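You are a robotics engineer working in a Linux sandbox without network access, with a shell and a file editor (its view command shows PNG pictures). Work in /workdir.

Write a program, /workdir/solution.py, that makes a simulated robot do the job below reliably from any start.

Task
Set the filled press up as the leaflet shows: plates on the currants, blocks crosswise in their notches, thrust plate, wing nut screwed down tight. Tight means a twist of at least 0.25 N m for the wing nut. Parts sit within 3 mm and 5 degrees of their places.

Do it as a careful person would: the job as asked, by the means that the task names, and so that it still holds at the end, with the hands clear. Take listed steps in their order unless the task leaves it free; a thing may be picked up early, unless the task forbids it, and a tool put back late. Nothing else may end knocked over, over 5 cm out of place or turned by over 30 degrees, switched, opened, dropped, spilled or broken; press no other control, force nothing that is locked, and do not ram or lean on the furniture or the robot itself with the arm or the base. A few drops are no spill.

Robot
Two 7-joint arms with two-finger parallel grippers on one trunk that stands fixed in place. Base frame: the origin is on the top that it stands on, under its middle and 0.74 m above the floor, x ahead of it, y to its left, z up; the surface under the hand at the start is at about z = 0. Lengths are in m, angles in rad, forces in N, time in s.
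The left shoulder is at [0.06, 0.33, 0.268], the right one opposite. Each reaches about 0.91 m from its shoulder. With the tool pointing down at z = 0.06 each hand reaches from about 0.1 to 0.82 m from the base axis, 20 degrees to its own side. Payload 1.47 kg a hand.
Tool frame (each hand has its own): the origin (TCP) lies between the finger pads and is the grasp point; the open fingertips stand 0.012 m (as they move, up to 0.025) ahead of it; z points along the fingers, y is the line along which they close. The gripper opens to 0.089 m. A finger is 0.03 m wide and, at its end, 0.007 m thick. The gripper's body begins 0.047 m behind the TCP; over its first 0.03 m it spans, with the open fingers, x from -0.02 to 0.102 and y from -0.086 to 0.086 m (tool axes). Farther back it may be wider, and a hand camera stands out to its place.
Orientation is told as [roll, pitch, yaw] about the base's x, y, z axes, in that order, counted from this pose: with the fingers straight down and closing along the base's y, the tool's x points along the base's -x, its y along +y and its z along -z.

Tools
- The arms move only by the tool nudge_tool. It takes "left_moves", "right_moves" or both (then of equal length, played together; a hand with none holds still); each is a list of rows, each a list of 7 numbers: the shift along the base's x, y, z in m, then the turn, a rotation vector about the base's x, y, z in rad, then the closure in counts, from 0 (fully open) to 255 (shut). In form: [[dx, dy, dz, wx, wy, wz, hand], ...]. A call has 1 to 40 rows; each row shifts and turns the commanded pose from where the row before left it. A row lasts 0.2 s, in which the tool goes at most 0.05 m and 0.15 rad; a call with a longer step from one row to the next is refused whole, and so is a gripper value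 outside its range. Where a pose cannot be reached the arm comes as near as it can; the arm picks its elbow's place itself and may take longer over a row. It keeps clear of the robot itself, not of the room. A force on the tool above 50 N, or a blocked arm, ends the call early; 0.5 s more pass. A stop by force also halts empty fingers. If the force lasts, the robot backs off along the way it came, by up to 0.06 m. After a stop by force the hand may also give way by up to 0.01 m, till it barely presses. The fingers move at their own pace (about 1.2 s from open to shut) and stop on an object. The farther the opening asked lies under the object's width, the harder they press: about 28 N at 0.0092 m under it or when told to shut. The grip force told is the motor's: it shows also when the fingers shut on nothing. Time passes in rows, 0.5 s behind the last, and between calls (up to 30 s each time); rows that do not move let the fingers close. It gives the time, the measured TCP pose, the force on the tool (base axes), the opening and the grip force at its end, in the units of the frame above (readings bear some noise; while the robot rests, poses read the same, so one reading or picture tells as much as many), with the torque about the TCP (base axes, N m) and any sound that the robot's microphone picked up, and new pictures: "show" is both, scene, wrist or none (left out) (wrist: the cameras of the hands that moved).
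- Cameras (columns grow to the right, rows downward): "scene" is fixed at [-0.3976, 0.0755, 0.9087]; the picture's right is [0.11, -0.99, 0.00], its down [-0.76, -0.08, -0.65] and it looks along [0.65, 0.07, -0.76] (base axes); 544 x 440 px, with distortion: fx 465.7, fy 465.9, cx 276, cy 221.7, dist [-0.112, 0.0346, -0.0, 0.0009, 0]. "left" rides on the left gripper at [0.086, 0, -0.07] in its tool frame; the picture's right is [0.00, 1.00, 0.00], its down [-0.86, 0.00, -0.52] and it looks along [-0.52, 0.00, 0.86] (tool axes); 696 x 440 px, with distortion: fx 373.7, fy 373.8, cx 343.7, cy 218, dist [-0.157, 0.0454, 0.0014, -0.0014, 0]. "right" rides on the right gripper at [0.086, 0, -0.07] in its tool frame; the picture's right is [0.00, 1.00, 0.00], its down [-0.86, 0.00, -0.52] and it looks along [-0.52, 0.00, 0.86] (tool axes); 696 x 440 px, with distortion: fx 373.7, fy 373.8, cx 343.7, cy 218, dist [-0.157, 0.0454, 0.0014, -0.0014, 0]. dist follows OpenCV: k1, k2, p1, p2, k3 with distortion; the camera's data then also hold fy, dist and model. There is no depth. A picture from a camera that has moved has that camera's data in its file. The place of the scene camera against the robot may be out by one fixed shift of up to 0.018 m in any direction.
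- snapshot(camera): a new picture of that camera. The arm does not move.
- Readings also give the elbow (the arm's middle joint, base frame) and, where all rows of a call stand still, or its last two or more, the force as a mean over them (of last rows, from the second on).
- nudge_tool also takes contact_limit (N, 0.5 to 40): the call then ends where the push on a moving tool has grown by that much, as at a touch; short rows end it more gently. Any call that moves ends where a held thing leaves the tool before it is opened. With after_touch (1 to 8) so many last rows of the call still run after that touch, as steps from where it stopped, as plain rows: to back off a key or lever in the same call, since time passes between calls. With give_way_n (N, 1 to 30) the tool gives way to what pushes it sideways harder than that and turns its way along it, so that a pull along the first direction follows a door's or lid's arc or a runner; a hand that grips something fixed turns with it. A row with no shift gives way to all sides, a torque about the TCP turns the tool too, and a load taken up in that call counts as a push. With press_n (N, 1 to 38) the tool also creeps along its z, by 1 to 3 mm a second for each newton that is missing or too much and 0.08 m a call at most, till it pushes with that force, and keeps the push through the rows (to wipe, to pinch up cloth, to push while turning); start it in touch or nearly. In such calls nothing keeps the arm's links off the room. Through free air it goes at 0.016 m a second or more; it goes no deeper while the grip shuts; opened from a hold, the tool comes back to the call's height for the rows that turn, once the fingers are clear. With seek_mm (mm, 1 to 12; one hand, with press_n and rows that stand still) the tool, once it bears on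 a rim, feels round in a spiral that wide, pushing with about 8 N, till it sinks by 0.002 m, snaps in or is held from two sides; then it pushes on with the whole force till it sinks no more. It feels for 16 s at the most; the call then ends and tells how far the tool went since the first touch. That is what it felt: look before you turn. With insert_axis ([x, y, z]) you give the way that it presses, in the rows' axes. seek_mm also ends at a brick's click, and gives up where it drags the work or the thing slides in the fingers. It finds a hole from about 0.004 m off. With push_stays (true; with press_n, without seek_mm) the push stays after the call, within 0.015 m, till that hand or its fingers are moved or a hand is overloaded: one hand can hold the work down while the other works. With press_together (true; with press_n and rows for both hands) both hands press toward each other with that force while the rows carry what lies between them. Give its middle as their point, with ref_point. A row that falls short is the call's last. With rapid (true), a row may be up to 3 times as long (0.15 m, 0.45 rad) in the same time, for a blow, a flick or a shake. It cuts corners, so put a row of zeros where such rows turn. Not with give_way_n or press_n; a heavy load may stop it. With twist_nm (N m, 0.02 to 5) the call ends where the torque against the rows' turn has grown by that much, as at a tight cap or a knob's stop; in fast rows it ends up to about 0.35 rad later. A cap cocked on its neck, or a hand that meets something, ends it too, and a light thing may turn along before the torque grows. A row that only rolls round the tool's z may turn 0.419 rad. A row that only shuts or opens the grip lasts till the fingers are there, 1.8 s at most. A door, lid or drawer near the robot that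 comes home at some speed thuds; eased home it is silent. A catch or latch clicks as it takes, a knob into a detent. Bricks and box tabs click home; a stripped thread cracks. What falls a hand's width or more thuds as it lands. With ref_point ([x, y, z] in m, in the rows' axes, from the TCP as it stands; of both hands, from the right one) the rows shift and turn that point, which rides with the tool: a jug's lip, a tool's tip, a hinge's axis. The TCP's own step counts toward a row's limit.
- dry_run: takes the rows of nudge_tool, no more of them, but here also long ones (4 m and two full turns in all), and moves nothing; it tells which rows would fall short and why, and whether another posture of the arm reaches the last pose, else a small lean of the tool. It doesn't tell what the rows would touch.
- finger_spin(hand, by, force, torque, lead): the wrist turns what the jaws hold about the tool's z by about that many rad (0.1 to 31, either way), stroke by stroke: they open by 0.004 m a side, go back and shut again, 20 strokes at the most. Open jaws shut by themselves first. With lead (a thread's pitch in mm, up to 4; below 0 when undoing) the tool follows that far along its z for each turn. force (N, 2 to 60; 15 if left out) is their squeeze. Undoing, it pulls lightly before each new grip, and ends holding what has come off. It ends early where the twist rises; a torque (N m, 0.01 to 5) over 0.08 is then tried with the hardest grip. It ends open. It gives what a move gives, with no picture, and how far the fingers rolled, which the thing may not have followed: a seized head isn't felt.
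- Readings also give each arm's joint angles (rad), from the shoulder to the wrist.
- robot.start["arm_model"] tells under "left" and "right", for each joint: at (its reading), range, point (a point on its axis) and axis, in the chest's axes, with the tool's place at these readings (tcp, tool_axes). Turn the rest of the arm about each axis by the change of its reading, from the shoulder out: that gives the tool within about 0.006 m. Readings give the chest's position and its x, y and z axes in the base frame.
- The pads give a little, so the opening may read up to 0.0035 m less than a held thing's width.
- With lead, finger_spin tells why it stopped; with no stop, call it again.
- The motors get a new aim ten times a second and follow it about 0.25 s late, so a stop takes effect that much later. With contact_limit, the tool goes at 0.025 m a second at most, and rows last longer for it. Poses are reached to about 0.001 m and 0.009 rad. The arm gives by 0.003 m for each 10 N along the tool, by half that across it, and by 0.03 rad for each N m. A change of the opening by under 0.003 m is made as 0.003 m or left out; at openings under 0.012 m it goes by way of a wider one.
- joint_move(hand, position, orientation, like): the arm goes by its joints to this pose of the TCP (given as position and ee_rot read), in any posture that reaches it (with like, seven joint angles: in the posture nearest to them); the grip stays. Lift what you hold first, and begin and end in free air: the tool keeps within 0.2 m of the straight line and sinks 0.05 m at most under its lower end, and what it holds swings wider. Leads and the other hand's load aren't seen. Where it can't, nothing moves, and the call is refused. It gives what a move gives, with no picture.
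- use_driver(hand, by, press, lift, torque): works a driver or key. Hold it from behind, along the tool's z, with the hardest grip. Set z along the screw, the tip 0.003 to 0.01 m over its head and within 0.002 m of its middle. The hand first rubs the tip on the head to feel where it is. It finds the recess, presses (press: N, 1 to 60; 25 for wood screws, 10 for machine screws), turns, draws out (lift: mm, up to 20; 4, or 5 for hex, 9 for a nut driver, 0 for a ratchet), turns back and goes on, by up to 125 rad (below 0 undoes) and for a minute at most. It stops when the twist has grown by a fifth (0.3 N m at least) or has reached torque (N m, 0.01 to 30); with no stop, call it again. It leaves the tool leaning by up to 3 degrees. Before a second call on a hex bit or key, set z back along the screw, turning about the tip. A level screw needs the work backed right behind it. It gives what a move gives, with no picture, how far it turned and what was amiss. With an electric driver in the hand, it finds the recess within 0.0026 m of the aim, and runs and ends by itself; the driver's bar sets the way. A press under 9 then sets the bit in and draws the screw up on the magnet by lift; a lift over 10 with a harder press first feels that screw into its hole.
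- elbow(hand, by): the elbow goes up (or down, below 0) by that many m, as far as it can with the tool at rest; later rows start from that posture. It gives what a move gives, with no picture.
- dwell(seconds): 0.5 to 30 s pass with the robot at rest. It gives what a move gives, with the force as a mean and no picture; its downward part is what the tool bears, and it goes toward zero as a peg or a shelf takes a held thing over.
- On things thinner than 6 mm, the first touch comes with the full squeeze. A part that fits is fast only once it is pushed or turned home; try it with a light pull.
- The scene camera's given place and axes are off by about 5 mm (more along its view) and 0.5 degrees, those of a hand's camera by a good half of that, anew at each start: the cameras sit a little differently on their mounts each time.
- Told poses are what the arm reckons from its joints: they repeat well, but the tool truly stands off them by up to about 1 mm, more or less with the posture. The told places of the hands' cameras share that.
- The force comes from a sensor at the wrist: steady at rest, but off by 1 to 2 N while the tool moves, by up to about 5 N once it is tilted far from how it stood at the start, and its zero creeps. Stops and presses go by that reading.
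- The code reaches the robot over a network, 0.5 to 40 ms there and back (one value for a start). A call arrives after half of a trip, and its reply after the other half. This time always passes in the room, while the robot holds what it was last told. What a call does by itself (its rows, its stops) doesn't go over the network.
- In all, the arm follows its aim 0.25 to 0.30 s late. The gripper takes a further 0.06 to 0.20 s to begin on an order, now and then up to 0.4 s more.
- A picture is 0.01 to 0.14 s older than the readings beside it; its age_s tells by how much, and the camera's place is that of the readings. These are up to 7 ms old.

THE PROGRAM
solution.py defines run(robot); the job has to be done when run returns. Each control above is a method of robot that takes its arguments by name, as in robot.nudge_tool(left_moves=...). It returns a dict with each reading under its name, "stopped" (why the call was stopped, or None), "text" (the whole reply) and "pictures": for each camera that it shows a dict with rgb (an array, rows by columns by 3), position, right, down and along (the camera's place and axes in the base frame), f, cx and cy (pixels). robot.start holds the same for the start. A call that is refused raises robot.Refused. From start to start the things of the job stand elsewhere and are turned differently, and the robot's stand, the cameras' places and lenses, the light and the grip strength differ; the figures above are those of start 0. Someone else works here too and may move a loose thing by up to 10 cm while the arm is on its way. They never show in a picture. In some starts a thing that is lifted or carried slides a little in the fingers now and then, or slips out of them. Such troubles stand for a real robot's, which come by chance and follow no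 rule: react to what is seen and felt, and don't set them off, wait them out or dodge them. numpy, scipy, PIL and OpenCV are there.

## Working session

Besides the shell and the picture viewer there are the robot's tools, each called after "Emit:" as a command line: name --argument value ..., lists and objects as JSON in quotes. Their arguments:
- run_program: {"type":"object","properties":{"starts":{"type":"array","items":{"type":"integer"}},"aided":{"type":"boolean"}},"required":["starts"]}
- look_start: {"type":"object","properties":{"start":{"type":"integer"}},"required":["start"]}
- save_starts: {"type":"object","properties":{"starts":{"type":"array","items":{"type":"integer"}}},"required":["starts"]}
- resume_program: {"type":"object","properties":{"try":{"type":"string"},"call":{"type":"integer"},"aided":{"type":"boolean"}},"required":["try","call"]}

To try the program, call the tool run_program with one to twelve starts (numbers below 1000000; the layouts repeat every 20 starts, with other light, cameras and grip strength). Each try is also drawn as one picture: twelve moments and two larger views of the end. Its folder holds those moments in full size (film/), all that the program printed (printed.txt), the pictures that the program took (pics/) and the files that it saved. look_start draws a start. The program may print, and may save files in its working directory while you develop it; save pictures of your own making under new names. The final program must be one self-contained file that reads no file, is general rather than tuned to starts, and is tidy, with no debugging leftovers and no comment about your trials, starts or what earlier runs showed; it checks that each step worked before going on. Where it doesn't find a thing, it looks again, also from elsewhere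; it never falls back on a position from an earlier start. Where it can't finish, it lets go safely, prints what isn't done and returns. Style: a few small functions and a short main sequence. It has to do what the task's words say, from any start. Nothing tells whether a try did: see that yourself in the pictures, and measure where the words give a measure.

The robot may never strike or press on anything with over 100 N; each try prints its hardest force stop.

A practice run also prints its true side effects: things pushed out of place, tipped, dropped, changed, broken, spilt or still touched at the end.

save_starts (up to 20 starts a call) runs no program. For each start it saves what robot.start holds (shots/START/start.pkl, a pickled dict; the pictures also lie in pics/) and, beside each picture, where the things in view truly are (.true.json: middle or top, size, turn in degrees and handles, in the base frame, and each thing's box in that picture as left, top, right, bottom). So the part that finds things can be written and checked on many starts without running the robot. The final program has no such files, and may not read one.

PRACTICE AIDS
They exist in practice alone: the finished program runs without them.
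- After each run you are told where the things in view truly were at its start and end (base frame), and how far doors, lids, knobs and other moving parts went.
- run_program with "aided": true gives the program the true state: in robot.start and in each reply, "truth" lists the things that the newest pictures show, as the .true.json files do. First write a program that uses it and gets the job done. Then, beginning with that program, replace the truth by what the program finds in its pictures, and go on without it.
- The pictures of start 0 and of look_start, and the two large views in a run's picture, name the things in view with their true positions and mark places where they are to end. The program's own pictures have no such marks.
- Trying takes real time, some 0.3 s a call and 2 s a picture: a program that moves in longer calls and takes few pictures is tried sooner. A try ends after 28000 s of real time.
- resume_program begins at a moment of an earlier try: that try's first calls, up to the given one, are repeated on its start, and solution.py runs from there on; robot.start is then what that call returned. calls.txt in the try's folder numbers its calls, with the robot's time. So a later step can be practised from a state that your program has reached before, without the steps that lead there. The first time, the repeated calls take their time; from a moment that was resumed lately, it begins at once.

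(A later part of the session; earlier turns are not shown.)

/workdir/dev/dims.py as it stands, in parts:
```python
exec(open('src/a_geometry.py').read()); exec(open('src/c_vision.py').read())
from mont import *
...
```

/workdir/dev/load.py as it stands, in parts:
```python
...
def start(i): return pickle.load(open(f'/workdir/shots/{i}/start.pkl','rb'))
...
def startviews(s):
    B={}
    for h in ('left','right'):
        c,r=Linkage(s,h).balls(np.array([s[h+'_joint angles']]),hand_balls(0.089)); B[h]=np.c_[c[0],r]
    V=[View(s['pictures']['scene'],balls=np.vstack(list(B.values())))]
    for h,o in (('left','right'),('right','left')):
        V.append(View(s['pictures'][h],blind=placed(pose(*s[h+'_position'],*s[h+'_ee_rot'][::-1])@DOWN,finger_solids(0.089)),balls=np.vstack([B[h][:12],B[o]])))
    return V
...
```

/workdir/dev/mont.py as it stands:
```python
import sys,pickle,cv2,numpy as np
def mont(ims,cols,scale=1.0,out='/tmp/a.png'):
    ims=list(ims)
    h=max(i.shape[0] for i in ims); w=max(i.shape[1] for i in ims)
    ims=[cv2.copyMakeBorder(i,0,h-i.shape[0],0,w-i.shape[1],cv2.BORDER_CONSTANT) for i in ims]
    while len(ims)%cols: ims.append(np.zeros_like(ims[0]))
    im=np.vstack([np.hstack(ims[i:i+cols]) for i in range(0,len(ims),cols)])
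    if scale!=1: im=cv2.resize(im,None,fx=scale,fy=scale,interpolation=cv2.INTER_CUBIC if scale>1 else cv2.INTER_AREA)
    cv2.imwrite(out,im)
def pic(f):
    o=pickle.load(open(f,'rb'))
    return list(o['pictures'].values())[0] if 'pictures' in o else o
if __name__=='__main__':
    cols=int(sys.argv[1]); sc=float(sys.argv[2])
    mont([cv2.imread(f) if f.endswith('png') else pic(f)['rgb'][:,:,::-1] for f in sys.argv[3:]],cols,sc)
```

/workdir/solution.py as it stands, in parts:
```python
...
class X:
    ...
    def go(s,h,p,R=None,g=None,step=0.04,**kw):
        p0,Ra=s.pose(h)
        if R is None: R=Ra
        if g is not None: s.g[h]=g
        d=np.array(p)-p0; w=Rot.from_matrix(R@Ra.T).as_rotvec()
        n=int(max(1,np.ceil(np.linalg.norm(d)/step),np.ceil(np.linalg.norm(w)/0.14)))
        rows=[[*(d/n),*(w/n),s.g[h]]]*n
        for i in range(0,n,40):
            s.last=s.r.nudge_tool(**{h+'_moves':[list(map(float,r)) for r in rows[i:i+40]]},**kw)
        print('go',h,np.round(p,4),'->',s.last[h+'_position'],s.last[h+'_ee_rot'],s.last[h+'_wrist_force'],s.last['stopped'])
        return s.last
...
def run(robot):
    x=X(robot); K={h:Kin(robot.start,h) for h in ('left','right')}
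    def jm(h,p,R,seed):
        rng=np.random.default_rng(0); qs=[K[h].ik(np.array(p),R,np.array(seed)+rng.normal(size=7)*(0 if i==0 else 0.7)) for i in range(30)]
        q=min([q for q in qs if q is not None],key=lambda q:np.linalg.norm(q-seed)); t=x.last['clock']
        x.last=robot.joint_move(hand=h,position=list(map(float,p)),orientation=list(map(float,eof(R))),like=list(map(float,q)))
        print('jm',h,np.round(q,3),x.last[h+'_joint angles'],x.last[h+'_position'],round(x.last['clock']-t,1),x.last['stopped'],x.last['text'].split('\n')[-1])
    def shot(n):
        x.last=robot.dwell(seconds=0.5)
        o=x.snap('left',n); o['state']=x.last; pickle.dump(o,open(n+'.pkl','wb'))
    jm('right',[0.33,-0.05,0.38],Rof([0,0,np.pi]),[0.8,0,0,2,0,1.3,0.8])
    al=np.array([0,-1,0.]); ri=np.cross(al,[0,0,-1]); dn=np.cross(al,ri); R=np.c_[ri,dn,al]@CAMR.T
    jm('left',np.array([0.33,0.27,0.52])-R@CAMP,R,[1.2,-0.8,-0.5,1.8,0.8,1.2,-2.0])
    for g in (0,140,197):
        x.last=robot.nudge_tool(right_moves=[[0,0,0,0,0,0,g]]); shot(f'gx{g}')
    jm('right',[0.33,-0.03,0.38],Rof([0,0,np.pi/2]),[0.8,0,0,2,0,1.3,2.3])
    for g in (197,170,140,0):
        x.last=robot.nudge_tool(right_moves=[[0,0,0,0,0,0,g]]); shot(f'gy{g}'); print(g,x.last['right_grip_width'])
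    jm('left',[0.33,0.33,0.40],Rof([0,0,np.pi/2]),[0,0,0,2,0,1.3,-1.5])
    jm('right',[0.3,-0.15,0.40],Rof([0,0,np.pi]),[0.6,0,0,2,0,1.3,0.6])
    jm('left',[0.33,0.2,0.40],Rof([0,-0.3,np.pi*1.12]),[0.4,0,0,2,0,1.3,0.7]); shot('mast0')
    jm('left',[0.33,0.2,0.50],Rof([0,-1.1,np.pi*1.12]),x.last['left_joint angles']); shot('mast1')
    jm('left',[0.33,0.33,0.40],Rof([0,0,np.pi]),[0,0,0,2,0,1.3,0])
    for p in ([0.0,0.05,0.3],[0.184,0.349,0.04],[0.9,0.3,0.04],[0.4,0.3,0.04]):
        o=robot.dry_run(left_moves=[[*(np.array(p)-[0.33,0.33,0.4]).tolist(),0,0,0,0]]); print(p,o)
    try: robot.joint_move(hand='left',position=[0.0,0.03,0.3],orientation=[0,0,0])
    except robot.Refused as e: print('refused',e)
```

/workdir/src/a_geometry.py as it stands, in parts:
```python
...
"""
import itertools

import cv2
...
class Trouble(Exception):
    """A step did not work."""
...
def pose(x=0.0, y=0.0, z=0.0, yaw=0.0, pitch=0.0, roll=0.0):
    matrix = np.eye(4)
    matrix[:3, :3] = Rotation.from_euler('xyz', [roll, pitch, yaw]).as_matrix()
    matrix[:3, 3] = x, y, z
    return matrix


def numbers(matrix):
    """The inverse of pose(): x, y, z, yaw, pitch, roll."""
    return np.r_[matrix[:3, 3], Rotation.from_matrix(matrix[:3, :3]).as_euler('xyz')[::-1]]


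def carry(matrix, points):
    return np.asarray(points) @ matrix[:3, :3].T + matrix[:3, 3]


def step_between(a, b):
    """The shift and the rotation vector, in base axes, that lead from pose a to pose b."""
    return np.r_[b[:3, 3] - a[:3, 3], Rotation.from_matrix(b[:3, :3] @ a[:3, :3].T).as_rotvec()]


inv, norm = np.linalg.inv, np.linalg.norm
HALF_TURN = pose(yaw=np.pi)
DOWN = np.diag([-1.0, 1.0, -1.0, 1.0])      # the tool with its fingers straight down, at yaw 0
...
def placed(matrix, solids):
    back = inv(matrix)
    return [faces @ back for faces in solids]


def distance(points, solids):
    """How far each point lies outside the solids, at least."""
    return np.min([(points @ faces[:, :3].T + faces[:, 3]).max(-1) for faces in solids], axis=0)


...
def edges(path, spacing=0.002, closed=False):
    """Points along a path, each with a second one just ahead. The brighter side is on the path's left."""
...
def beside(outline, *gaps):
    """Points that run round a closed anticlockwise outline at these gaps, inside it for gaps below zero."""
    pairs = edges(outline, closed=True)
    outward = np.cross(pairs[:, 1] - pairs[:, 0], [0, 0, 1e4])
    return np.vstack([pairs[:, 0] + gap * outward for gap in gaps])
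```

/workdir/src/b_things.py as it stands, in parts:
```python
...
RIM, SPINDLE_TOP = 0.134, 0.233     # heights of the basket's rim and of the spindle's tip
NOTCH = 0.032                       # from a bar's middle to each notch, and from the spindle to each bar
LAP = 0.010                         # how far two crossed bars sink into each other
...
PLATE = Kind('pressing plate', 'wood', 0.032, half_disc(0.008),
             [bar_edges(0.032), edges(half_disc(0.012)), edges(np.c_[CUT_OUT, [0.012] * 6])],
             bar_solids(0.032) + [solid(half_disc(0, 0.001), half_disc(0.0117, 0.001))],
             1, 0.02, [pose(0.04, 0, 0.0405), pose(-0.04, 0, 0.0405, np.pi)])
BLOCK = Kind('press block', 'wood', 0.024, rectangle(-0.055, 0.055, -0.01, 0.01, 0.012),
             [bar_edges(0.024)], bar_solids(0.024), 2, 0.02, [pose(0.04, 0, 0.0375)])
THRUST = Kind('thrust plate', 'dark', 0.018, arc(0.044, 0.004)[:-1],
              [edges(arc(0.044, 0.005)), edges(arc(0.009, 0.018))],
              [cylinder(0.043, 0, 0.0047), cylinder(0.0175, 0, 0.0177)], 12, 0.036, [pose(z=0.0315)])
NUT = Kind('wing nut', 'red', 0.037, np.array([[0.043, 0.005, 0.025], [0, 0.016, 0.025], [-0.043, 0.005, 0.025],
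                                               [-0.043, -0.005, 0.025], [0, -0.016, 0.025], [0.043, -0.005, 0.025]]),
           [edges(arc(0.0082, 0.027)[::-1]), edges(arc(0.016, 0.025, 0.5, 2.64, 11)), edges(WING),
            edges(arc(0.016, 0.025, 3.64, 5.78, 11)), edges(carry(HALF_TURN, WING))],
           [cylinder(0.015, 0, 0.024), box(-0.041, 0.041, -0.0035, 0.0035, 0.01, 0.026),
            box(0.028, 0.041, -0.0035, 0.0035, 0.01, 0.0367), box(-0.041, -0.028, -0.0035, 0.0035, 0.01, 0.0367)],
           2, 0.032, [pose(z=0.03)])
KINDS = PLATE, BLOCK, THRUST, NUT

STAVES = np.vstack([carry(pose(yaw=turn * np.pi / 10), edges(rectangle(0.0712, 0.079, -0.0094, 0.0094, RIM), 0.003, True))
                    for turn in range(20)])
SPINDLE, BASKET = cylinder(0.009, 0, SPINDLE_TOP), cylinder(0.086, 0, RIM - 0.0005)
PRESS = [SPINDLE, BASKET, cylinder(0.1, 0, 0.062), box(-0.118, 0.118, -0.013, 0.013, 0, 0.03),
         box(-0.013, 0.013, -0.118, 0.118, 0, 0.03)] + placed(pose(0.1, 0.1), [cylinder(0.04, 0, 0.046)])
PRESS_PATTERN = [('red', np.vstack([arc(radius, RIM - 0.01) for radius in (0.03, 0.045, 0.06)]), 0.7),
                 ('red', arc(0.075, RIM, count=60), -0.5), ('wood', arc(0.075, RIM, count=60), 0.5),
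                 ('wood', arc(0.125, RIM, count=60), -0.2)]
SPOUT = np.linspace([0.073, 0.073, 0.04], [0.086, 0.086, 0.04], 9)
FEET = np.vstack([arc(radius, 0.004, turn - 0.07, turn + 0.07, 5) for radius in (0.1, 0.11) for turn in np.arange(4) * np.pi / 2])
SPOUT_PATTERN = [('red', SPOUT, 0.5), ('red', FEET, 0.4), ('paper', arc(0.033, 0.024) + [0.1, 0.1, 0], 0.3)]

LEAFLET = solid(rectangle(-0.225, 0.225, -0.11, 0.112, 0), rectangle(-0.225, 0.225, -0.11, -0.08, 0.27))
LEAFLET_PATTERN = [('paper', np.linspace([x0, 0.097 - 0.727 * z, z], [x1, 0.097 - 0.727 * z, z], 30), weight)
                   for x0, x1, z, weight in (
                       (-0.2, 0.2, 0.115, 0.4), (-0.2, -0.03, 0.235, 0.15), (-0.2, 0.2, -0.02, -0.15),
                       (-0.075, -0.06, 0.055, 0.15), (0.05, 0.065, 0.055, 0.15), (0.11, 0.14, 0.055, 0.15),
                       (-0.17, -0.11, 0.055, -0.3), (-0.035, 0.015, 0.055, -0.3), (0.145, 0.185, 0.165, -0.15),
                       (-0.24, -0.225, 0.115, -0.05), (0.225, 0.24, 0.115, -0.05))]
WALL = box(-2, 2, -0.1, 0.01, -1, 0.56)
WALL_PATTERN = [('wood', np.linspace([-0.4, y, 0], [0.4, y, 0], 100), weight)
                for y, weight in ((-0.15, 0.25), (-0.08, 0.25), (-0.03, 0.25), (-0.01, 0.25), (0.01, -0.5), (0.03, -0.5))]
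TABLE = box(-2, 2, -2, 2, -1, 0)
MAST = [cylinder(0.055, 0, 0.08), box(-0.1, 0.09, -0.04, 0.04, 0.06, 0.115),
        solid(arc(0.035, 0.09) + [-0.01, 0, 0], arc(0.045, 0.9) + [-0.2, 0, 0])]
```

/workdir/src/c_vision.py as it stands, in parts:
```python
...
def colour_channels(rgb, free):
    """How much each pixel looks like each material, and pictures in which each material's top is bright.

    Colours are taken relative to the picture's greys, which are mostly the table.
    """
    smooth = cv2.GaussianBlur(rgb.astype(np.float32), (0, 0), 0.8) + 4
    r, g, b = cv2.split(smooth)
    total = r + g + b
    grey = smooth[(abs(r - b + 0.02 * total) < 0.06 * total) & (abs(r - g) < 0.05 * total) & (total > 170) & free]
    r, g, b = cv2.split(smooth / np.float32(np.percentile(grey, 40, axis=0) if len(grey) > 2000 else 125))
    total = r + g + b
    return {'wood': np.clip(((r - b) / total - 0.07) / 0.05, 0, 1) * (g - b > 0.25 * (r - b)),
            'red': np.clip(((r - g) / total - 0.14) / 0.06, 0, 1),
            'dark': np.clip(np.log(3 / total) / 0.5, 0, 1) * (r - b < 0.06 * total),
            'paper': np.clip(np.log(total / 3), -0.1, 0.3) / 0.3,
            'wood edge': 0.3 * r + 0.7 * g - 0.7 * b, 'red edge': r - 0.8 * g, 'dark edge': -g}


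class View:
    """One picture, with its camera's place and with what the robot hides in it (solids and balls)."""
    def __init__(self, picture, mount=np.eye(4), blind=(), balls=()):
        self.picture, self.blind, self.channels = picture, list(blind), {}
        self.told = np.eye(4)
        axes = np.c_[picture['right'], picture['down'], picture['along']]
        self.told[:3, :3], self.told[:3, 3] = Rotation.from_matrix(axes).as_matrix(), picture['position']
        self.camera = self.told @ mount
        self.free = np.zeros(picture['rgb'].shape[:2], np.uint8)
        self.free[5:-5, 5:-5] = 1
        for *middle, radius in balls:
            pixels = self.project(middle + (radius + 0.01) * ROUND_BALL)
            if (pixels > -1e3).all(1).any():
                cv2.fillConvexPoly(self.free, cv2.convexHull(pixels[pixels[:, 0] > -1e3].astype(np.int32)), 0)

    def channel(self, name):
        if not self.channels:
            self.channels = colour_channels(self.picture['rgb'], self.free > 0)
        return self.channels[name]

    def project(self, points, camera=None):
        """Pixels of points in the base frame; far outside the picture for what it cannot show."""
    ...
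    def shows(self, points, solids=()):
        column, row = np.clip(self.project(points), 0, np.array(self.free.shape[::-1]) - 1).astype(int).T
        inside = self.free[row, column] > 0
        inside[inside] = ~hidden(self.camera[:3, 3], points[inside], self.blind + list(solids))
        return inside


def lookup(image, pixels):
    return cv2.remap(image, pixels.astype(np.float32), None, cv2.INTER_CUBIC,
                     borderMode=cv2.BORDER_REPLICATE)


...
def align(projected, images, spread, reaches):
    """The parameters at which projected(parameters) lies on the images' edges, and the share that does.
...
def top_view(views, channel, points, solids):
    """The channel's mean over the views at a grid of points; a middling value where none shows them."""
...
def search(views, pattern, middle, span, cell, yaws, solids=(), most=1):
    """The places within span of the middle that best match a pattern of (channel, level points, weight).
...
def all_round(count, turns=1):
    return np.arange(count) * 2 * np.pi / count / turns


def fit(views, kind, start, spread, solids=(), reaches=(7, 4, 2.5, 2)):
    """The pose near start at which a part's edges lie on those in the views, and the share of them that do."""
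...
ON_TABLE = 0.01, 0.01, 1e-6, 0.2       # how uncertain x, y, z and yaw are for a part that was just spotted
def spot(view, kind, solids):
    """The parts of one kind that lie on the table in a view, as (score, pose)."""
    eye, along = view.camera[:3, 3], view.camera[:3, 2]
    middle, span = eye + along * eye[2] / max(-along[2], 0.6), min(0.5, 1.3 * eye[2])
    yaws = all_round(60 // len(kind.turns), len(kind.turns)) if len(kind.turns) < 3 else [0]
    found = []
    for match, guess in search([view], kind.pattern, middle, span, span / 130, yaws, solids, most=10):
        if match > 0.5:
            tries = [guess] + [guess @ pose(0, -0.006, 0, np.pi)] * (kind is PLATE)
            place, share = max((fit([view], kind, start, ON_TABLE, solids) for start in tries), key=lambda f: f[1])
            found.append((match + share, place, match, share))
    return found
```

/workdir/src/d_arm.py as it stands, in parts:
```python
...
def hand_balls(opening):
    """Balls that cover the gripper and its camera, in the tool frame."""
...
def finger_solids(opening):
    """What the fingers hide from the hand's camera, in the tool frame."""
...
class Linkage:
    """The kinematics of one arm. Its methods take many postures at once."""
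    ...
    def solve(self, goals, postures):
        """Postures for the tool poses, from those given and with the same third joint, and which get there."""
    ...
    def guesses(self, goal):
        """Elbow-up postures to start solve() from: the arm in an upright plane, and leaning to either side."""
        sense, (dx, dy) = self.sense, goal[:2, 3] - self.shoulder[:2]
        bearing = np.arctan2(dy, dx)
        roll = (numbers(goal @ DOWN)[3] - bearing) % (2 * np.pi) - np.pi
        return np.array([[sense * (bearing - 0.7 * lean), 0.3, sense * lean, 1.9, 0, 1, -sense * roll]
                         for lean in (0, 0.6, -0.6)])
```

```bash
cd /workdir && python3 - <<'E'
p='src/b_things.py'; s=open(p).read()
s=s.replace("[pose(0.04, 0, 0.0405), pose(-0.04, 0, 0.0405, np.pi)]","[pose(0.039, 0, 0.043), pose(-0.039, 0, 0.043, np.pi)]")
s=s.replace('''KINDS = PLATE, BLOCK, THRUST, NUT
''','''KINDS = PLATE, BLOCK, THRUST, NUT


class Part:
    def __init__(self, kind, place):
        self.kind, self.place = kind, place

    def solids(self):
        return placed(self.place, self.kind.solids)

    def overlaps(self, other):
        return distance(carry(self.place, beside(self.kind.outline * [1, 1, 0], -0.006)) + [0, 0, 0.002], other.solids()).min() < 0.002

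''')
open(p,'w').write(s)
p='src/c_vision.py'; s=open(p).read()
s=s.replace("found.append((match + share, place, match, share))","found.append((match + share, Part(kind, place)))").replace("as (score, pose)","as (score, part)")
open(p,'w').write(s)
p='src/a_geometry.py'; s=open(p).read()
s=s.replace("import itertools\n","import functools\nimport itertools\n")
s=s.replace('''inv, norm =''','''def shifted(matrix, shift):
    return pose(*shift) @ matrix


inv, norm =''')
open(p,'w').write(s)
E
cat > src/e_motion.py <<'E'


LEVERS = np.array([0.7, 0.7, 0.4, 0.55, 0.3, 0.3, 0.12])      # how far each joint moves the arm, m per rad


class Arm:
    """One arm: its readings, its camera, and moves that keep clear of everything the bench knows."""

    def __init__(self, bench, hand):
        self.bench, self.hand, self.linkage = bench, hand, Linkage(bench.state, hand)
        self.closure, self.held, self.mount = 0, None, np.eye(4)      # held is a Part in the tool frame
        self.lens = inv(self.tool()) @ View(bench.state['pictures'][hand]).told

    def reading(self, name):
        return np.array(self.bench.state[f'{self.hand}_{name}'])

    def tool(self):
        return pose(*self.reading('position'), *self.reading('ee_rot')[::-1]) @ DOWN

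    def other(self):
        return next(arm for arm in self.bench.arms if arm is not self)

    def balls(self):
        middles, radii = self.linkage.balls(self.reading('joint angles')[None], hand_balls(self.reading('grip_width')))
        return np.c_[middles[0], radii]

    def view(self):
        """The newest picture of this hand's camera."""
        blind = placed(self.tool(), finger_solids(self.reading('grip_width')))
        return View(self.bench.state['pictures'][self.hand], self.mount, blind,
                    np.vstack([self.balls()[:12], self.other().balls()]))

    def look(self):
        self.rows([np.zeros(6)], show='wrist')
        return self.view()

    def gaps(self, postures, solids, opening, held, alone=False):
        """For each posture, the gap from each moving ball to each solid and to each other ball."""
        on_tool = hand_balls(opening)
        if held:
            on_tool = np.vstack([on_tool, np.c_[carry(held.place, held.kind.balls[:, :3]), held.kind.balls[:, 3]]])
        middles, radii = self.linkage.balls(postures, on_tool)
        own = norm(middles[:, :, None] - middles[:, None, :9], axis=-1) - radii[:9]
        own[:, :len(ARM_BALLS) - 5] = 1
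        others = self.other().balls()[:5 if alone else None]
        gaps = [own, norm(middles[:, :, None] - others[:, :3], axis=-1) - others[:, 3]]
        gaps += [distance(middles, [faces])[..., None] for faces in solids]
        return (np.concatenate(gaps, axis=2) - radii[:, None])[:, 5:]

    def options(self, paths, solids, opening, held=None, alone=False):
        """Those of the tool's paths (lists of poses) that the arm can follow, the roomiest first.

        Gives the cost, the path's index and the posture at its first pose. With alone, the other arm makes way.
        """
        paths = np.array(paths)
        index = np.repeat(np.arange(len(paths)), 3)
        postures = np.vstack([self.linkage.guesses(path[0]) for path in paths])
        first, cost = postures.copy(), 0.3 * abs(postures[:, 2])
        for stage in range(paths.shape[1]):
            postures, good = self.linkage.solve(paths[index, stage], postures)
            first = postures if stage == 0 else first
            gaps = self.gaps(postures, solids, opening, held, alone)
            links, hand = gaps[:, :len(ARM_BALLS) - 5].min((1, 2)), gaps[:, len(ARM_BALLS) - 5:].min((1, 2))
            good &= (links > 0.008) & (hand > (0.012 if stage == 0 else -0.001))
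            cost = cost + 8 * np.maximum(0.04 - links, 0) + 15 * np.maximum(0.008 - hand, 0)
            cost = cost + np.maximum(abs(postures[:, 6]) - 2.5, 0) + np.maximum(0.5 - postures[:, 3], 0)
            index, postures, first, cost = index[good], postures[good], first[good], cost[good]
            if not len(index):
                return []
        cost = cost + 0.1 * abs(first - self.reading('joint angles')) @ LEVERS
        return [(cost[best], index[best], first[best]) for best in np.argsort(cost)]

    def route(self, goal):
        """Postures that lead to the goal with room all the way, by way of raised ones where need be."""
        ends = np.array([self.reading('joint angles'), goal])
        nodes, raised = list(ends), [[], []]
        for end, tool in enumerate(self.linkage.tools(ends)):
            out = (tool[:3, 3] - self.linkage.shoulder) * [1, 1, 0]
            lifts = [shifted(tool, out * pull * (0.4 / norm(out) - 1) + [0, 0, max(rise, level - tool[2, 3])])
                     for rise, level, pull in ((0.06, 0, 0), (0.06, 0, 0.4), (0, 0.25, 0), (0, 0.25, 0.5), (0, 0.35, 0),
                                               (0, 0.35, 0.5), (0, 0.35, 1), (0, 0.48, 1))]
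            for posture, good in zip(*self.linkage.solve(lifts, [ends[end]] * len(lifts))):
                if good:
                    raised[end].append((len(nodes),))
                    nodes.append(posture)
        gaps = functools.partial(self.gaps, solids=self.bench.obstacles(), opening=self.reading('grip_width'), held=self.held)
        needed = np.minimum(0.035, gaps(ends).min(0) - 0.004)

        def length(*way):
            return sum(abs(nodes[a] - nodes[b]) @ LEVERS + 0.05 for a, b in zip(way, way[1:]))

        @functools.lru_cache(None)
        def clear(a, b):
            return (gaps(np.linspace(nodes[a], nodes[b], int(length(a, b) / 0.02) + 2)) > needed).all()

        ups, downs = ([()] + side + [a + b for a in side[:2] for b in side[2:]] for side in raised)
        for way in sorted(((0, *up, *down[::-1], 1) for up in ups for down in downs), key=lambda way: length(*way)):
            if all(clear(a, b) for a, b in zip(way, way[1:])):
                return [posture for a, b in zip(way, way[1:])
                        for posture in np.linspace(nodes[a], nodes[b], int(abs(nodes[a] - nodes[b])[:4].max() / 1.1) + 2)[1:]]
        return None

    def travel(self, options):
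        """Goes to the first of the options that a route leads to, and gives its index."""
        for _, index, goal in options[:6]:
            try:
                route = self.route(goal)
                for posture in route or []:
                    x, y, z, yaw, pitch, roll = numbers(self.linkage.tools(posture[None])[0] @ DOWN).tolist()
                    self.bench.call('joint_move', hand=self.hand, position=[x, y, z], orientation=[roll, pitch, yaw],
                                    like=posture.tolist())
                    self.check_hold()
                    if self.bench.state['stopped']:
                        raise Trouble(f'the {self.hand} arm was stopped on its way')
                if route:
                    return index
            except self.bench.robot.Refused as e:
                print('REFUSED', e)  # DEBUG
                continue
        raise Trouble(f'the {self.hand} arm finds no clear way')

    def rows(self, steps, **how):
        """Runs rows of shift and turn; tells whether they were stopped."""
        for first in range(0, len(steps), 40):
            rows = [[*map(float, step), self.closure] for step in steps[first:first + 40]]
            self.bench.call('nudge_tool', **{self.hand + '_moves': rows}, **how)
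            if self.bench.state['stopped']:
                break
        self.check_hold()
        return bool(self.bench.state['stopped'])

    def glide(self, goal, pace=0.02, **how):
        """A straight move by at most pace a row; tells whether it was stopped."""
        step = step_between(self.tool(), goal)
        count = int(max(norm(step[:3]) / pace, norm(step[3:]) / 0.1)) + 1
        return self.rows([step / count] * count, **how)

    def fingers(self, opening):
        self.closure = int(round(255 * max(0, 1 - opening / 0.089)))
        self.rows([np.zeros(6)])

    def check_hold(self):
        if self.held and self.reading('grip_width') < min(0.6 * self.held.kind.width, 0.014):
            name, self.held = self.held.kind.name, None
            raise Trouble(f'the {name} slipped out of the fingers')

    def park(self):
        """Folds the arm up, turned as far from the middle as there is room for."""
        side = np.sign(self.linkage.shoulder[1])
        bearings = side * np.array([0.9, 0.6, 0.3, 0, -0.3, -0.6])
        paths = [[pose(*self.linkage.shoulder[:2], 0.58, bearing) @ pose(0.3) @ HALF_TURN @ DOWN] for bearing in bearings]
        options = sorted(self.options(paths, self.bench.obstacles(), 0.089), key=lambda option: option[0] + 0.15 * option[1])
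        if not options or norm(step_between(self.tool(), paths[options[0][1]][0])) > 0.05:
            self.travel(options)
E
cat > src/f_bench.py <<'E'


# ---------------------------------------------------------------- the bench

class Bench:
    """The robot and all that it has seen: the fixed things, the loose parts and the stack on the press."""

    def __init__(self, robot):
        self.robot, self.state = robot, robot.start
        self.arms = [Arm(self, 'left'), Arm(self, 'right')]
        self.main, self.press = self.arms[0], None
        self.room, self.loose, self.stack, self.on_table = list(MAST), [], [], []

    def call(self, control, **arguments):
        self.state = getattr(self.robot, control)(**arguments)

    def standing(self):
        """Everything but the table and the loose parts."""
        press = [] if self.press is None else placed(self.press, PRESS)
        return self.room + press + [faces for part in self.stack for faces in part.solids()]

    def obstacles(self, but=None):
        return [TABLE] + self.standing() + [faces for part in self.loose if part is not but for faces in part.solids()]

    def notice(self, view):
        """Brings the list of loose parts up to date with a picture."""
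        solids, seen = self.standing(), []
        for score, part in sorted((found for kind in KINDS for found in spot(view, kind, solids)), key=lambda f: -f[0]):
            if score > 1.25 and not any(part.overlaps(other) for other in seen):
                seen.append(part)

        def plain(part):
            return (norm(part.place[:3, 3] - view.camera[:3, 3]) < 0.55
                    and view.shows(carry(part.place, part.kind.outline), solids).all())

        kept = [part for part in self.loose if not plain(part)]
        seen = [part for part in seen if plain(part) or not any(part.overlaps(other) for other in kept)]
        self.loose = seen + [part for part in kept if not any(part.overlaps(other) for other in seen)]
        self.on_table += [part.place[:2, 3] for part in seen]


def find_furniture(bench):
    """Finds the press, the leaflet and the wall behind it; turns the hands to look round until it has."""
    views = [View(bench.state['pictures']['scene'], balls=np.vstack([arm.balls() for arm in bench.arms]))]
    views += [arm.view() for arm in bench.arms]
    for turn in (0.8, -1.6, 0.8, None):
        sure, press = search(views, PRESS_PATTERN, (0.4, 0), 0.55, 0.005, [0], MAST)[0]
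        solids = MAST + placed(press, PRESS)
        plain, leaflet = search(views, LEAFLET_PATTERN, (0.5, 0), 0.75, 0.008, all_round(90), solids)[0]
        print('furniture', sure, plain)  # DEBUG
        if sure > 0.4 and plain > 0.95 or turn is None:
            break
        for arm in bench.arms:
            arm.glide(arm.tool() @ pose(yaw=turn))
            views.append(arm.look())
    if sure < 0.4:
        raise Trouble('the press is not to be seen')
    bench.press = press
    bench.room += placed(leaflet, [LEAFLET])
    yaws = numbers(leaflet)[3] + np.radians(np.arange(-30, 31, 2))
    sure, wall = search(views, WALL_PATTERN, leaflet[:2, 3], 0.7, 0.01, yaws, bench.standing())[0]
    bench.room += placed(wall, [WALL] * (sure > 0.35))
    bench.main = min(bench.arms, key=lambda arm: norm(arm.linkage.shoulder - press[:3, 3]) - 0.1 * (arm.hand == 'left'))
    bench.on_table += [press[:2, 3], leaflet[:2, 3]] + [arm.linkage.shoulder[:2] for arm in bench.arms]
    return views[1:]


def fit_staves(views, press, camera_spread):
    """The press's pose and the error of the camera's mount that put the staves' tops on their edges."""
    shown = [STAVES[view.shows(carry(press, STAVES[:, 0]), placed(press, [SPINDLE]))] for view in views]

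    def projected(values):
        place, mount = press @ pose(values[0], values[1], 0, values[2]), pose(*values[3:])
        return [view.project(carry(place, pairs), view.camera @ mount) for view, pairs in zip(views, shown)]

    values, share = align(projected, [view.channel('wood edge') for view in views],
                          [0.005, 0.005, 0.05] + [camera_spread] * 6, (10, 7, 5, 3, 2, 2))
    return share, press @ pose(values[0], values[1], 0, values[2]), pose(*values[3:])


def measure_press(bench):
    """Looks at the press from all sides, for its exact pose and for how the main hand's camera truly sits."""
    arm, views = bench.main, []
    bearing = np.arctan2(*(bench.press[:2, 3] - arm.linkage.shoulder[:2])[::-1])
    for turn, height in zip(np.linspace(-2.6, 2.6, 6), (0.4, 0.29) * 3):
        paths = [[pose(*bench.press[:2, 3], height - less, bearing + turn) @ HALF_TURN @ DOWN] for less in (0, 0.01)]
        arm.travel(arm.options(paths, bench.obstacles(), 0.089))
        views.append(arm.look())
    centre = search(views, PRESS_PATTERN, bench.press[:2, 3], 0.13, 0.002, [0])[0][1]
    spouts = search(views, SPOUT_PATTERN, centre[:2, 3], 0.15, 0.002, all_round(120), placed(centre, PRESS[:3]))
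    yaw = numbers(spouts[0][1])[3]
    share, press, mount = max((fit_staves(views, centre @ pose(yaw=yaw + more), 0.005) for more in (-0.07, 0, 0.07)),
                              key=lambda found: found[0])
    print('press', spouts[0][0], yaw, share, numbers(press), 'mount', numbers(mount) * 1000)  # DEBUG
    if share < 0.5:
        raise Trouble('the staves of the basket cannot be made out')
    bench.press, arm.mount = press, mount
    for view in views:
        view.camera = view.told @ mount
    return views
E
cat > dev/build.py <<'E'
"""build.py [--final] [extra.py]: joins src/ into solution.py"""
import glob,sys,re
final='--final' in sys.argv
text=''.join(open(f).read() for f in sorted(glob.glob('/workdir/src/*.py')))
if final: text=''.join(l for l in text.splitlines(True) if not l.rstrip().endswith('# DEBUG'))
else:
    text+='\n\n'+open('/workdir/dev/debug.py').read()
    for f in sys.argv[1:]: text+='\n\n'+open(f).read()
compile(text,'solution.py','exec'); open('/workdir/solution.py','w').write(text); print(len(text.splitlines()),'lines')
E
cat > dev/debug.py <<'E'
import pickle
np.set_printoptions(precision=4,suppress=True,linewidth=200)
_call=Bench.call; N=[0]
def _c(self,control,**a):
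    _call(self,control,**a); N[0]+=1
    if self.state['stopped'] and 'changed by as much' not in str(self.state['stopped']): print('   call',N[0],control,'stopped:',self.state['stopped'])
    if 'heard' in self.state['text'] or 'sound' in self.state['text']: print('   call',N[0],[l for l in self.state['text'].split('\n') if 'heard' in l or 'sound' in l])
Bench.call=_c
def mm(T): n=numbers(T); return '[%.1f %.1f %.1f | %.2f %.2f %.2f]'%(*(n[:3]*1000),*np.degrees(n[3:]))
def dump(bench,name=None):
    d=dict(press=bench.press,room=bench.room,on_table=bench.on_table,loose=[(KINDS.index(p.kind),p.place) for p in bench.loose],stack=[(KINDS.index(p.kind),p.place) for p in bench.stack],
      arms=[(a.closure,a.held and (KINDS.index(a.held.kind),a.held.place),a.mount,a.lens,vars(a.linkage)) for a in bench.arms],state=bench.state,n=N[0])
    pickle.dump(d,open(f'{N[0]:03d}_{name}.pkl','wb'))
def undump(d,robot=None):
    b=Bench.__new__(Bench); b.robot=robot; b.state=robot.start if robot else d['state']; b.press,b.room,b.on_table=d['press'],d['room'],d['on_table']
    b.loose=[Part(KINDS[k],p) for k,p in d['loose']]; b.stack=[Part(KINDS[k],p) for k,p in d['stack']]; b.arms=[]
    for h,(c,held,m,l,v) in zip(('left','right'),d['arms']):
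        a=Arm.__new__(Arm); a.bench,a.hand,a.closure,a.mount,a.lens=b,h,c,m,l; a.held=held and Part(KINDS[held[0]],held[1]); a.linkage=Linkage.__new__(Linkage); vars(a.linkage).update(v); b.arms.append(a)
    b.main=b.arms[0]; N[0]=d['n']
    return b
E
cat > src/g_task.py <<'E'


# ---------------------------------------------------------------- taking parts

SPARE = 0.02        # how much wider than a part the fingers are when they go over it


def approach(grip):
    """The tool's way to a grip: where it looks from, where it slows down, and the grip itself."""
    return [grip @ pose(z=-0.09), grip @ pose(z=-0.035), grip]


def grasp(bench, arm, part, holds):
    """Takes the part with one of the holds (tool poses in its frame) and lifts it."""
    kind, opening = part.kind, part.kind.width + SPARE
    arm.fingers(opening)
    options = arm.options([approach(part.place @ hold) for hold in holds], bench.obstacles(part), opening)
    hold = holds[arm.travel(options)]
    bench.notice(arm.look())
    dump(bench, 'hover')  # DEBUG
    near = [other for other in bench.loose if other.kind is kind and norm((other.place - part.place)[:3, 3]) < 0.025]
    if not near:
        bench.loose = [other for other in bench.loose if other is not part]
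        raise Trouble(f'the {kind.name} is no longer where it was')
    place = min((near[0].place @ turn for turn in kind.turns), key=lambda place: norm(step_between(place, part.place)))
    if len(kind.turns) > 2:
        place = shifted(part.place, (place - part.place)[:3, 3])
    print('  seen', mm(place), 'was off by', mm(inv(part.place) @ place))  # DEBUG
    hover, low, grip = approach(place @ hold)
    if norm(step_between(place, part.place)[3:]) > 0.25 or not arm.options([[hover, low, grip]], bench.obstacles(near[0]), opening):
        raise Trouble(f'the {kind.name} lies otherwise than it seemed')
    arm.glide(low)
    blocked = arm.glide(grip, 0.005, contact_limit=5)
    place, share = fit([arm.look()], kind, place, ON_TABLE)
    off = step_between(place @ hold, arm.tool())
    print('  at grip', blocked, share, off)  # DEBUG
    dump(bench, 'grip')  # DEBUG
    if blocked or share < 0.45 or norm(off[:3]) > 0.005:
        arm.glide(hover)
        raise Trouble(f'the {kind.name} is not between the fingers')
    arm.fingers(0)
    bench.loose.remove(near[0])
    arm.held = Part(kind, inv(arm.tool()) @ place)
    print('  width', arm.reading('grip_width'), arm.reading('grasp_force'), mm(DOWN @ arm.held.place))  # DEBUG
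    arm.glide(low, 0.01)
    arm.glide(hover)
    measure_held(arm)


def measure_held(arm):
    """Sees how the part sits in the fingers now."""
    view = arm.look()
    tool = view.told @ inv(arm.lens)
    place, share = fit([view], arm.held.kind, tool @ arm.held.place, (0.003, 0.001, 0.001, 0.01, 0.02, 0.003), reaches=(10, 6, 3, 2))
    arm.held.place = inv(tool) @ place
    print('  held', mm(DOWN @ arm.held.place), 'share %.2f' % share, 'F', arm.reading('wrist_force'))  # DEBUG
    dump(arm.bench, 'held')  # DEBUG
    return view


def release(arm):
    kind, arm.held = arm.held.kind, None
    arm.fingers(kind.width + 0.012)
    arm.glide(arm.tool() @ pose(z=-0.03), 0.01)
    arm.glide(arm.tool() @ pose(z=-0.07))


# ---------------------------------------------------------------- building the stack

def holds_of(kind):
    return [turn @ hold for turn in kind.turns for hold in kind.holds]


def carry_to(bench, slots):
    """Brings the held part over one of the slots, above the spindle; gives that slot."""
    arm = bench.main
    slots = [slot @ turn for slot in slots for turn in arm.held.kind.turns]
    tools = [slot @ inv(arm.held.place) for slot in slots]
    paths = [[shifted(tool, [0, 0, SPINDLE_TOP + 0.025 - slot[2, 3]]), tool] for slot, tool in zip(slots, tools)]
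    return slots[arm.travel(arm.options(paths, bench.room, arm.held.kind.width, arm.held))]


def set_down(bench, slots, above, aside=0.0):
    arm = bench.main
    slot = carry_to(bench, slots)
    measure_held(arm)
    goal = lambda y, z: slot @ pose(0, y, z) @ inv(arm.held.place)
    arm.glide(goal(aside, SPINDLE_TOP + 0.02 - slot[2, 3]))
    arm.glide(goal(aside, above), 0.01)
    view = measure_held(arm)
    share, press, _ = fit_staves([view], bench.press, 1e-6)
    print('  staves', share, mm(inv(bench.press) @ press))  # DEBUG
    arm.glide(goal(0, above), 0.004, contact_limit=4)
    print('  over', mm(inv(slot) @ arm.tool() @ arm.held.place), arm.reading('wrist_force'))  # DEBUG
    touched = arm.glide(goal(0, -0.008), 0.001, contact_limit=4)
    print('  down', touched, mm(inv(slot) @ arm.tool() @ arm.held.place), arm.reading('wrist_force'), arm.reading('torque'))  # DEBUG
    measure_held(arm)
    part = Part(arm.held.kind, arm.tool() @ arm.held.place)
    release(arm)
    part.place, share = fit([arm.look()], part.kind, part.place, (0.003, 0.003, 0.003, 0.03, 0.03, 0.03), placed(bench.press, [SPINDLE]))
    print('  lies', mm(inv(slot) @ part.place), 'share %.2f' % share, mm(part.place))  # DEBUG
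    bench.stack.append(part)
    dump(bench, 'placed')  # DEBUG
    return slot


def take(bench, kind):
    arm = bench.main
    for attempt in range(6):
        choices = [(options[0][0], part) for part in bench.loose if part.kind is kind for options in [
            arm.options([approach(part.place @ hold) for hold in holds_of(kind)], bench.obstacles(part), kind.width + SPARE)] if options]
        try:
            return grasp(bench, arm, min(choices, key=lambda choice: choice[0])[1], holds_of(kind))
        except Trouble as trouble:
            print(trouble)


def run(robot):
    bench = Bench(robot)
    views = find_furniture(bench)
    bench.main.other().park()
    for view in views + measure_press(bench):
        bench.notice(view)
    print([(part.kind.name, numbers(part.place)[[0, 1, 3]]) for part in bench.loose])  # DEBUG
    dump(bench, 'survey')  # DEBUG
    level = 0.122
    for turn in (0, np.pi):
        print('PLATE', N)
        take(bench, PLATE)
        set_down(bench, [bench.press @ pose(z=level, yaw=turn) @ pose(y=NOTCH)], 0.02, 0.012)
    level = np.mean([part.place[2, 3] for part in bench.stack]) + PLATE.height - LAP
    for layer in (1, 2, 3):
        for turn in (0, np.pi):
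            print('BLOCK', N)
            take(bench, BLOCK)
            set_down(bench, [bench.press @ pose(z=level, yaw=turn + layer * np.pi / 2) @ pose(y=NOTCH)], 0.018)
        level += BLOCK.height - LAP
        break
E
python3 dev/build.py
cat > /tmp/t.py <<'E'
exec(open('/workdir/dev/load.py').read()); exec(open('/workdir/dev/debug.py').read())
class R:
    class Refused(Exception): pass
    def __init__(s,i): s.start=start(i); s.s=dict(s.start); s.n=0
    def joint_move(s,hand,position,orientation,like):
        s.s=dict(s.s); s.s[hand+'_position']=position; s.s[hand+'_ee_rot']=orientation; s.s[hand+'_joint angles']=like; s.n+=1; return s.s
for i in (11,7,4,0,17,18):
    r=R(i); b=Bench(r); find_furniture(b); t=time.time()
    b.main.other().park(); print(i,b.main.hand,r.n,b.main.other().reading('position'),b.main.other().reading('joint angles'),time.time()-t)
    b.main.park(); print(r.n,b.main.reading('position'),b.main.reading('joint angles'),time.time()-t)
E
python3 /tmp/t.py
```

```text
886 lines
furniture 0.661418 1.2144331Traceback (most recent call last):
  File "/tmp/t.py", line 8, in <module>
    r=R(i); b=Bench(r); find_furniture(b); t=time.time()
                        ~~~~~~~~~~~~~~^^^
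  File "/workdir/src/f_bench.py", line 62, in find_furniture
    bench.room += placed(wall, [WALL] * (sure > 0.35))
                               ~~~~~~~^~~~~~~~~~~~~~~
TypeError: can't multiply sequence by non-int of type 'numpy.bool'
```

```bash
cd /workdir && python3 - <<'E'
p='src/f_bench.py'; s=open(p).read()
s=s.replace("bench.room += placed(wall, [WALL] * (sure > 0.35))","bench.room += placed(wall, [WALL] if sure > 0.35 else [])")
open(p,'w').write(s)
E
sed -i 's/for i in (11,7,4,0,17,18)/for i in (11,7,4,0,17)/' /tmp/t.py; python3 /tmp/t.py; python3 dev/build.py
```

```text
furniture 0.661418 1.2144331
11 left 1 [ 0.3466 -0.2413  0.58  ] [ 0.3003 -0.2131  0.      1.1676 -0.      2.1871  0.0003] 0.7373783588409424
4 [0.2465 0.565  0.58  ] [-0.8998 -0.2131  0.      1.1677 -0.0001  2.1871  0.0002] 0.7907633781433105
furniture 0.71465456 1.2024475
7 left 1 [ 0.3599 -0.3299  0.58  ] [-0.9182 -0.2864  0.6     1.1594  0.2003  2.211  -0.2169] 0.037659406661987305
3 [0.2464 0.5651 0.58  ] [-0.8996 -0.2131  0.      1.1671  0.0001  2.1876  0.0004] 0.07012414932250977
furniture 0.61493367 1.1471493
886 linesTraceback (most recent call last):
  File "/tmp/t.py", line 9, in <module>
    b.main.other().park(); print(i,b.main.hand,r.n,b.main.other().reading('position'),b.main.other().reading('joint angles'),time.time()-t)
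    ~~~~~~~~~~~~~~~~~~~^^
  File "/workdir/src/e_motion.py", line 154, in park
    self.travel(options)
    ~~~~~~~~~~~^^^^^^^^^
  File "/workdir/src/e_motion.py", line 120, in travel
    raise Trouble(f'the {self.hand} arm finds no clear way')
Trouble: the right arm finds no clear way
```

```bash
cd /workdir && cat > /tmp/t.py <<'E'
exec(open('/workdir/dev/load.py').read()); exec(open('/workdir/dev/debug.py').read())
class R:
    class Refused(Exception): pass
    def __init__(s,i): s.start=start(i); s.s=dict(s.start); s.n=0
ims=[]
for i in (4,17,3):
    r=R(i); b=Bench(r); find_furniture(b); a=b.arms[1]
    W=b.room[-1]; g=distance(a.balls()[:,:3],[W])-a.balls()[:,3]; print(i,g[:16].round(3), W[abs(W[:,2])<0.1].round(3)[[1,2]], mm(b.press))
    V=View(r.start['pictures']['scene']); im=cv2.resize(V.picture['rgb'][:,:,::-1],None,fx=1.2,fy=1.2)
    tp=b.press@pose(yaw=np.pi if i in (4,7,17,18) else np.radians(-135))
    for z in (0,0.5,0.55): cv2.polylines(im,[(1.2*V.project(carry(tp,np.linspace([-.6,0.435,z],[.6,0.435,z],19)))).round().astype(np.int32)],False,(0,255,0),1)
    ims.append(im)
mont(ims,3)
E
python3 /tmp/t.py
```

```text
furniture 0.61493367 1.1471493
4 [ 0.022  0.027  0.027  0.027  0.017  0.083  0.069  0.012 -0.015 -0.02  -0.022 -0.072 -0.023  0.011  0.068  0.096] [[-0.105 -0.995  0.    -0.519]
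 [ 0.105  0.995  0.     0.409]] [450.0 -40.0 0.0 | 0.00 0.00 0.00]
furniture 0.7443285 1.1822636
17 [ 0.055  0.06   0.06   0.06   0.05   0.121  0.108  0.051  0.025  0.02   0.017 -0.049 -0.022  0.041  0.096  0.12 ] [[ 0.   -1.    0.   -0.56]
 [ 0.    1.    0.    0.45]] [450.0 -35.0 0.0 | 0.00 0.00 0.00]
furniture 0.6080297 1.1137934
3 [0.185 0.19  0.19  0.19  0.18  0.26  0.26  0.209 0.193 0.195 0.193 0.119 0.13  0.18  0.221 0.226] [[ 0.669 -0.743  0.    -0.646]
 [-0.669  0.743  0.     0.536]] [415.0 215.0 0.0 | 0.00 0.00 0.00]
```

View /tmp/a.png

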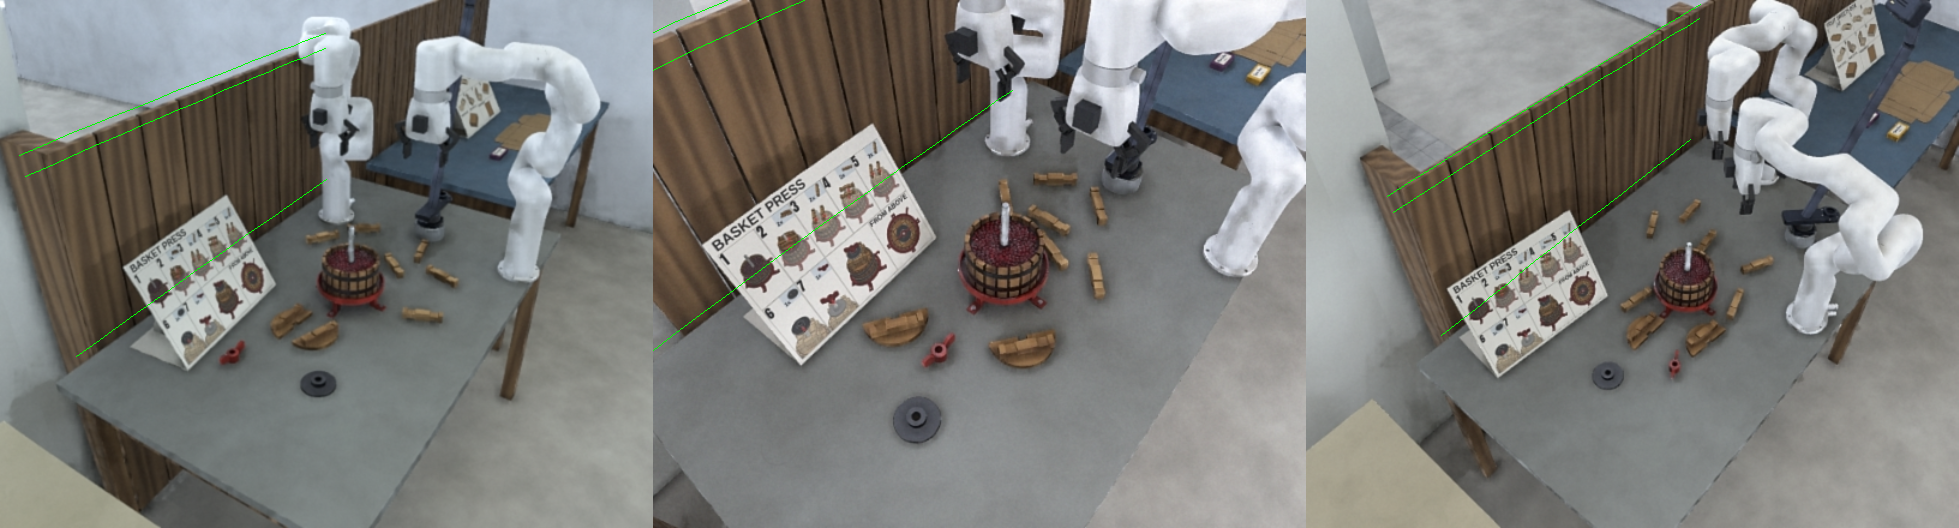

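```bash
cd /workdir && cat > /tmp/t.py <<'E'
exec(open('/workdir/dev/load.py').read())
P=pose(0.3449,0.1489,0,np.radians(-135)); s=start(11)
V=[View(pic(f)) for f in sorted(glob.glob('runs/00[345]_start11/*.pkl')) if 'pictures' in pickle.load(open(f,'rb'))]+[View(s['pictures']['right'])]
for v in V: v.camera=v.told@pose(0.0008,-0.001,0.003)
x,z=np.meshgrid(np.arange(-0.6,0.6,0.002),np.arange(0.04,0.3,0.004))
for y in np.arange(0.42,0.56,0.01):
    pts=carry(P,np.dstack([x,0*x+y,z])); prof=[]
    for v in V:
        px=v.project(pts); ok=v.shows(pts.reshape(-1,3)).reshape(x.shape)&(lookup(v.channel('wood'),px)>0.3)
        g=np.log(lookup(v.picture['rgb'][:,:,0].astype(np.float32)+5,px).clip(1)); g-=cv2.blur(g,(15,1))
        n=ok.sum(0); prof.append(np.where(n>10,(g*ok).sum(0)/np.maximum(n,1),0))
    prof=np.array(prof); C=prof@prof.T; D=np.array([[norm(a.camera[:3,3]-b.camera[:3,3]) for a in V] for b in V])>0.1
    print('%.2f'%y,(C*D).sum().round(1))
E
python3 /tmp/t.py
```

```text
0.42 -14.4
0.43 -10.1
0.44 24.0
0.45 84.1
0.46 110.6
0.47 81.4
0.48 33.8
0.49 4.5
0.50 -9.5
0.51 -9.4
0.52 -5.9
0.53 0.4
0.54 -4.6
0.55 -6.0
0.56 -3.2
```

```bash
cd /workdir && cat > /tmp/t.py <<'E'
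exec(open('/workdir/dev/load.py').read()); exec(open('/workdir/dev/debug.py').read())
class R:
    def __init__(s,i): s.start=start(i)
ims=[]
for i in (4,17,2):
    r=R(i); b=Bench(r); find_furniture(b); V=startviews(r.start)
    y,x=np.meshgrid(np.arange(0.6,-0.9,-0.004),np.arange(1.4,-0.3,-0.004))
    for vs in (V,V[:1],V[1:]):
        ims.append((255*top_view(vs,'wood',np.dstack([x,y,0*x]),b.standing()[:4]+b.standing()[5:])).clip(0,255).astype(np.uint8)[...,None].repeat(3,2))
mont(ims,5)
E
python3 /tmp/t.py
```

```text
furniture 0.61493367 1.1471493
furniture 0.7443285 1.1822637
furniture 0.642656 1.172288
```

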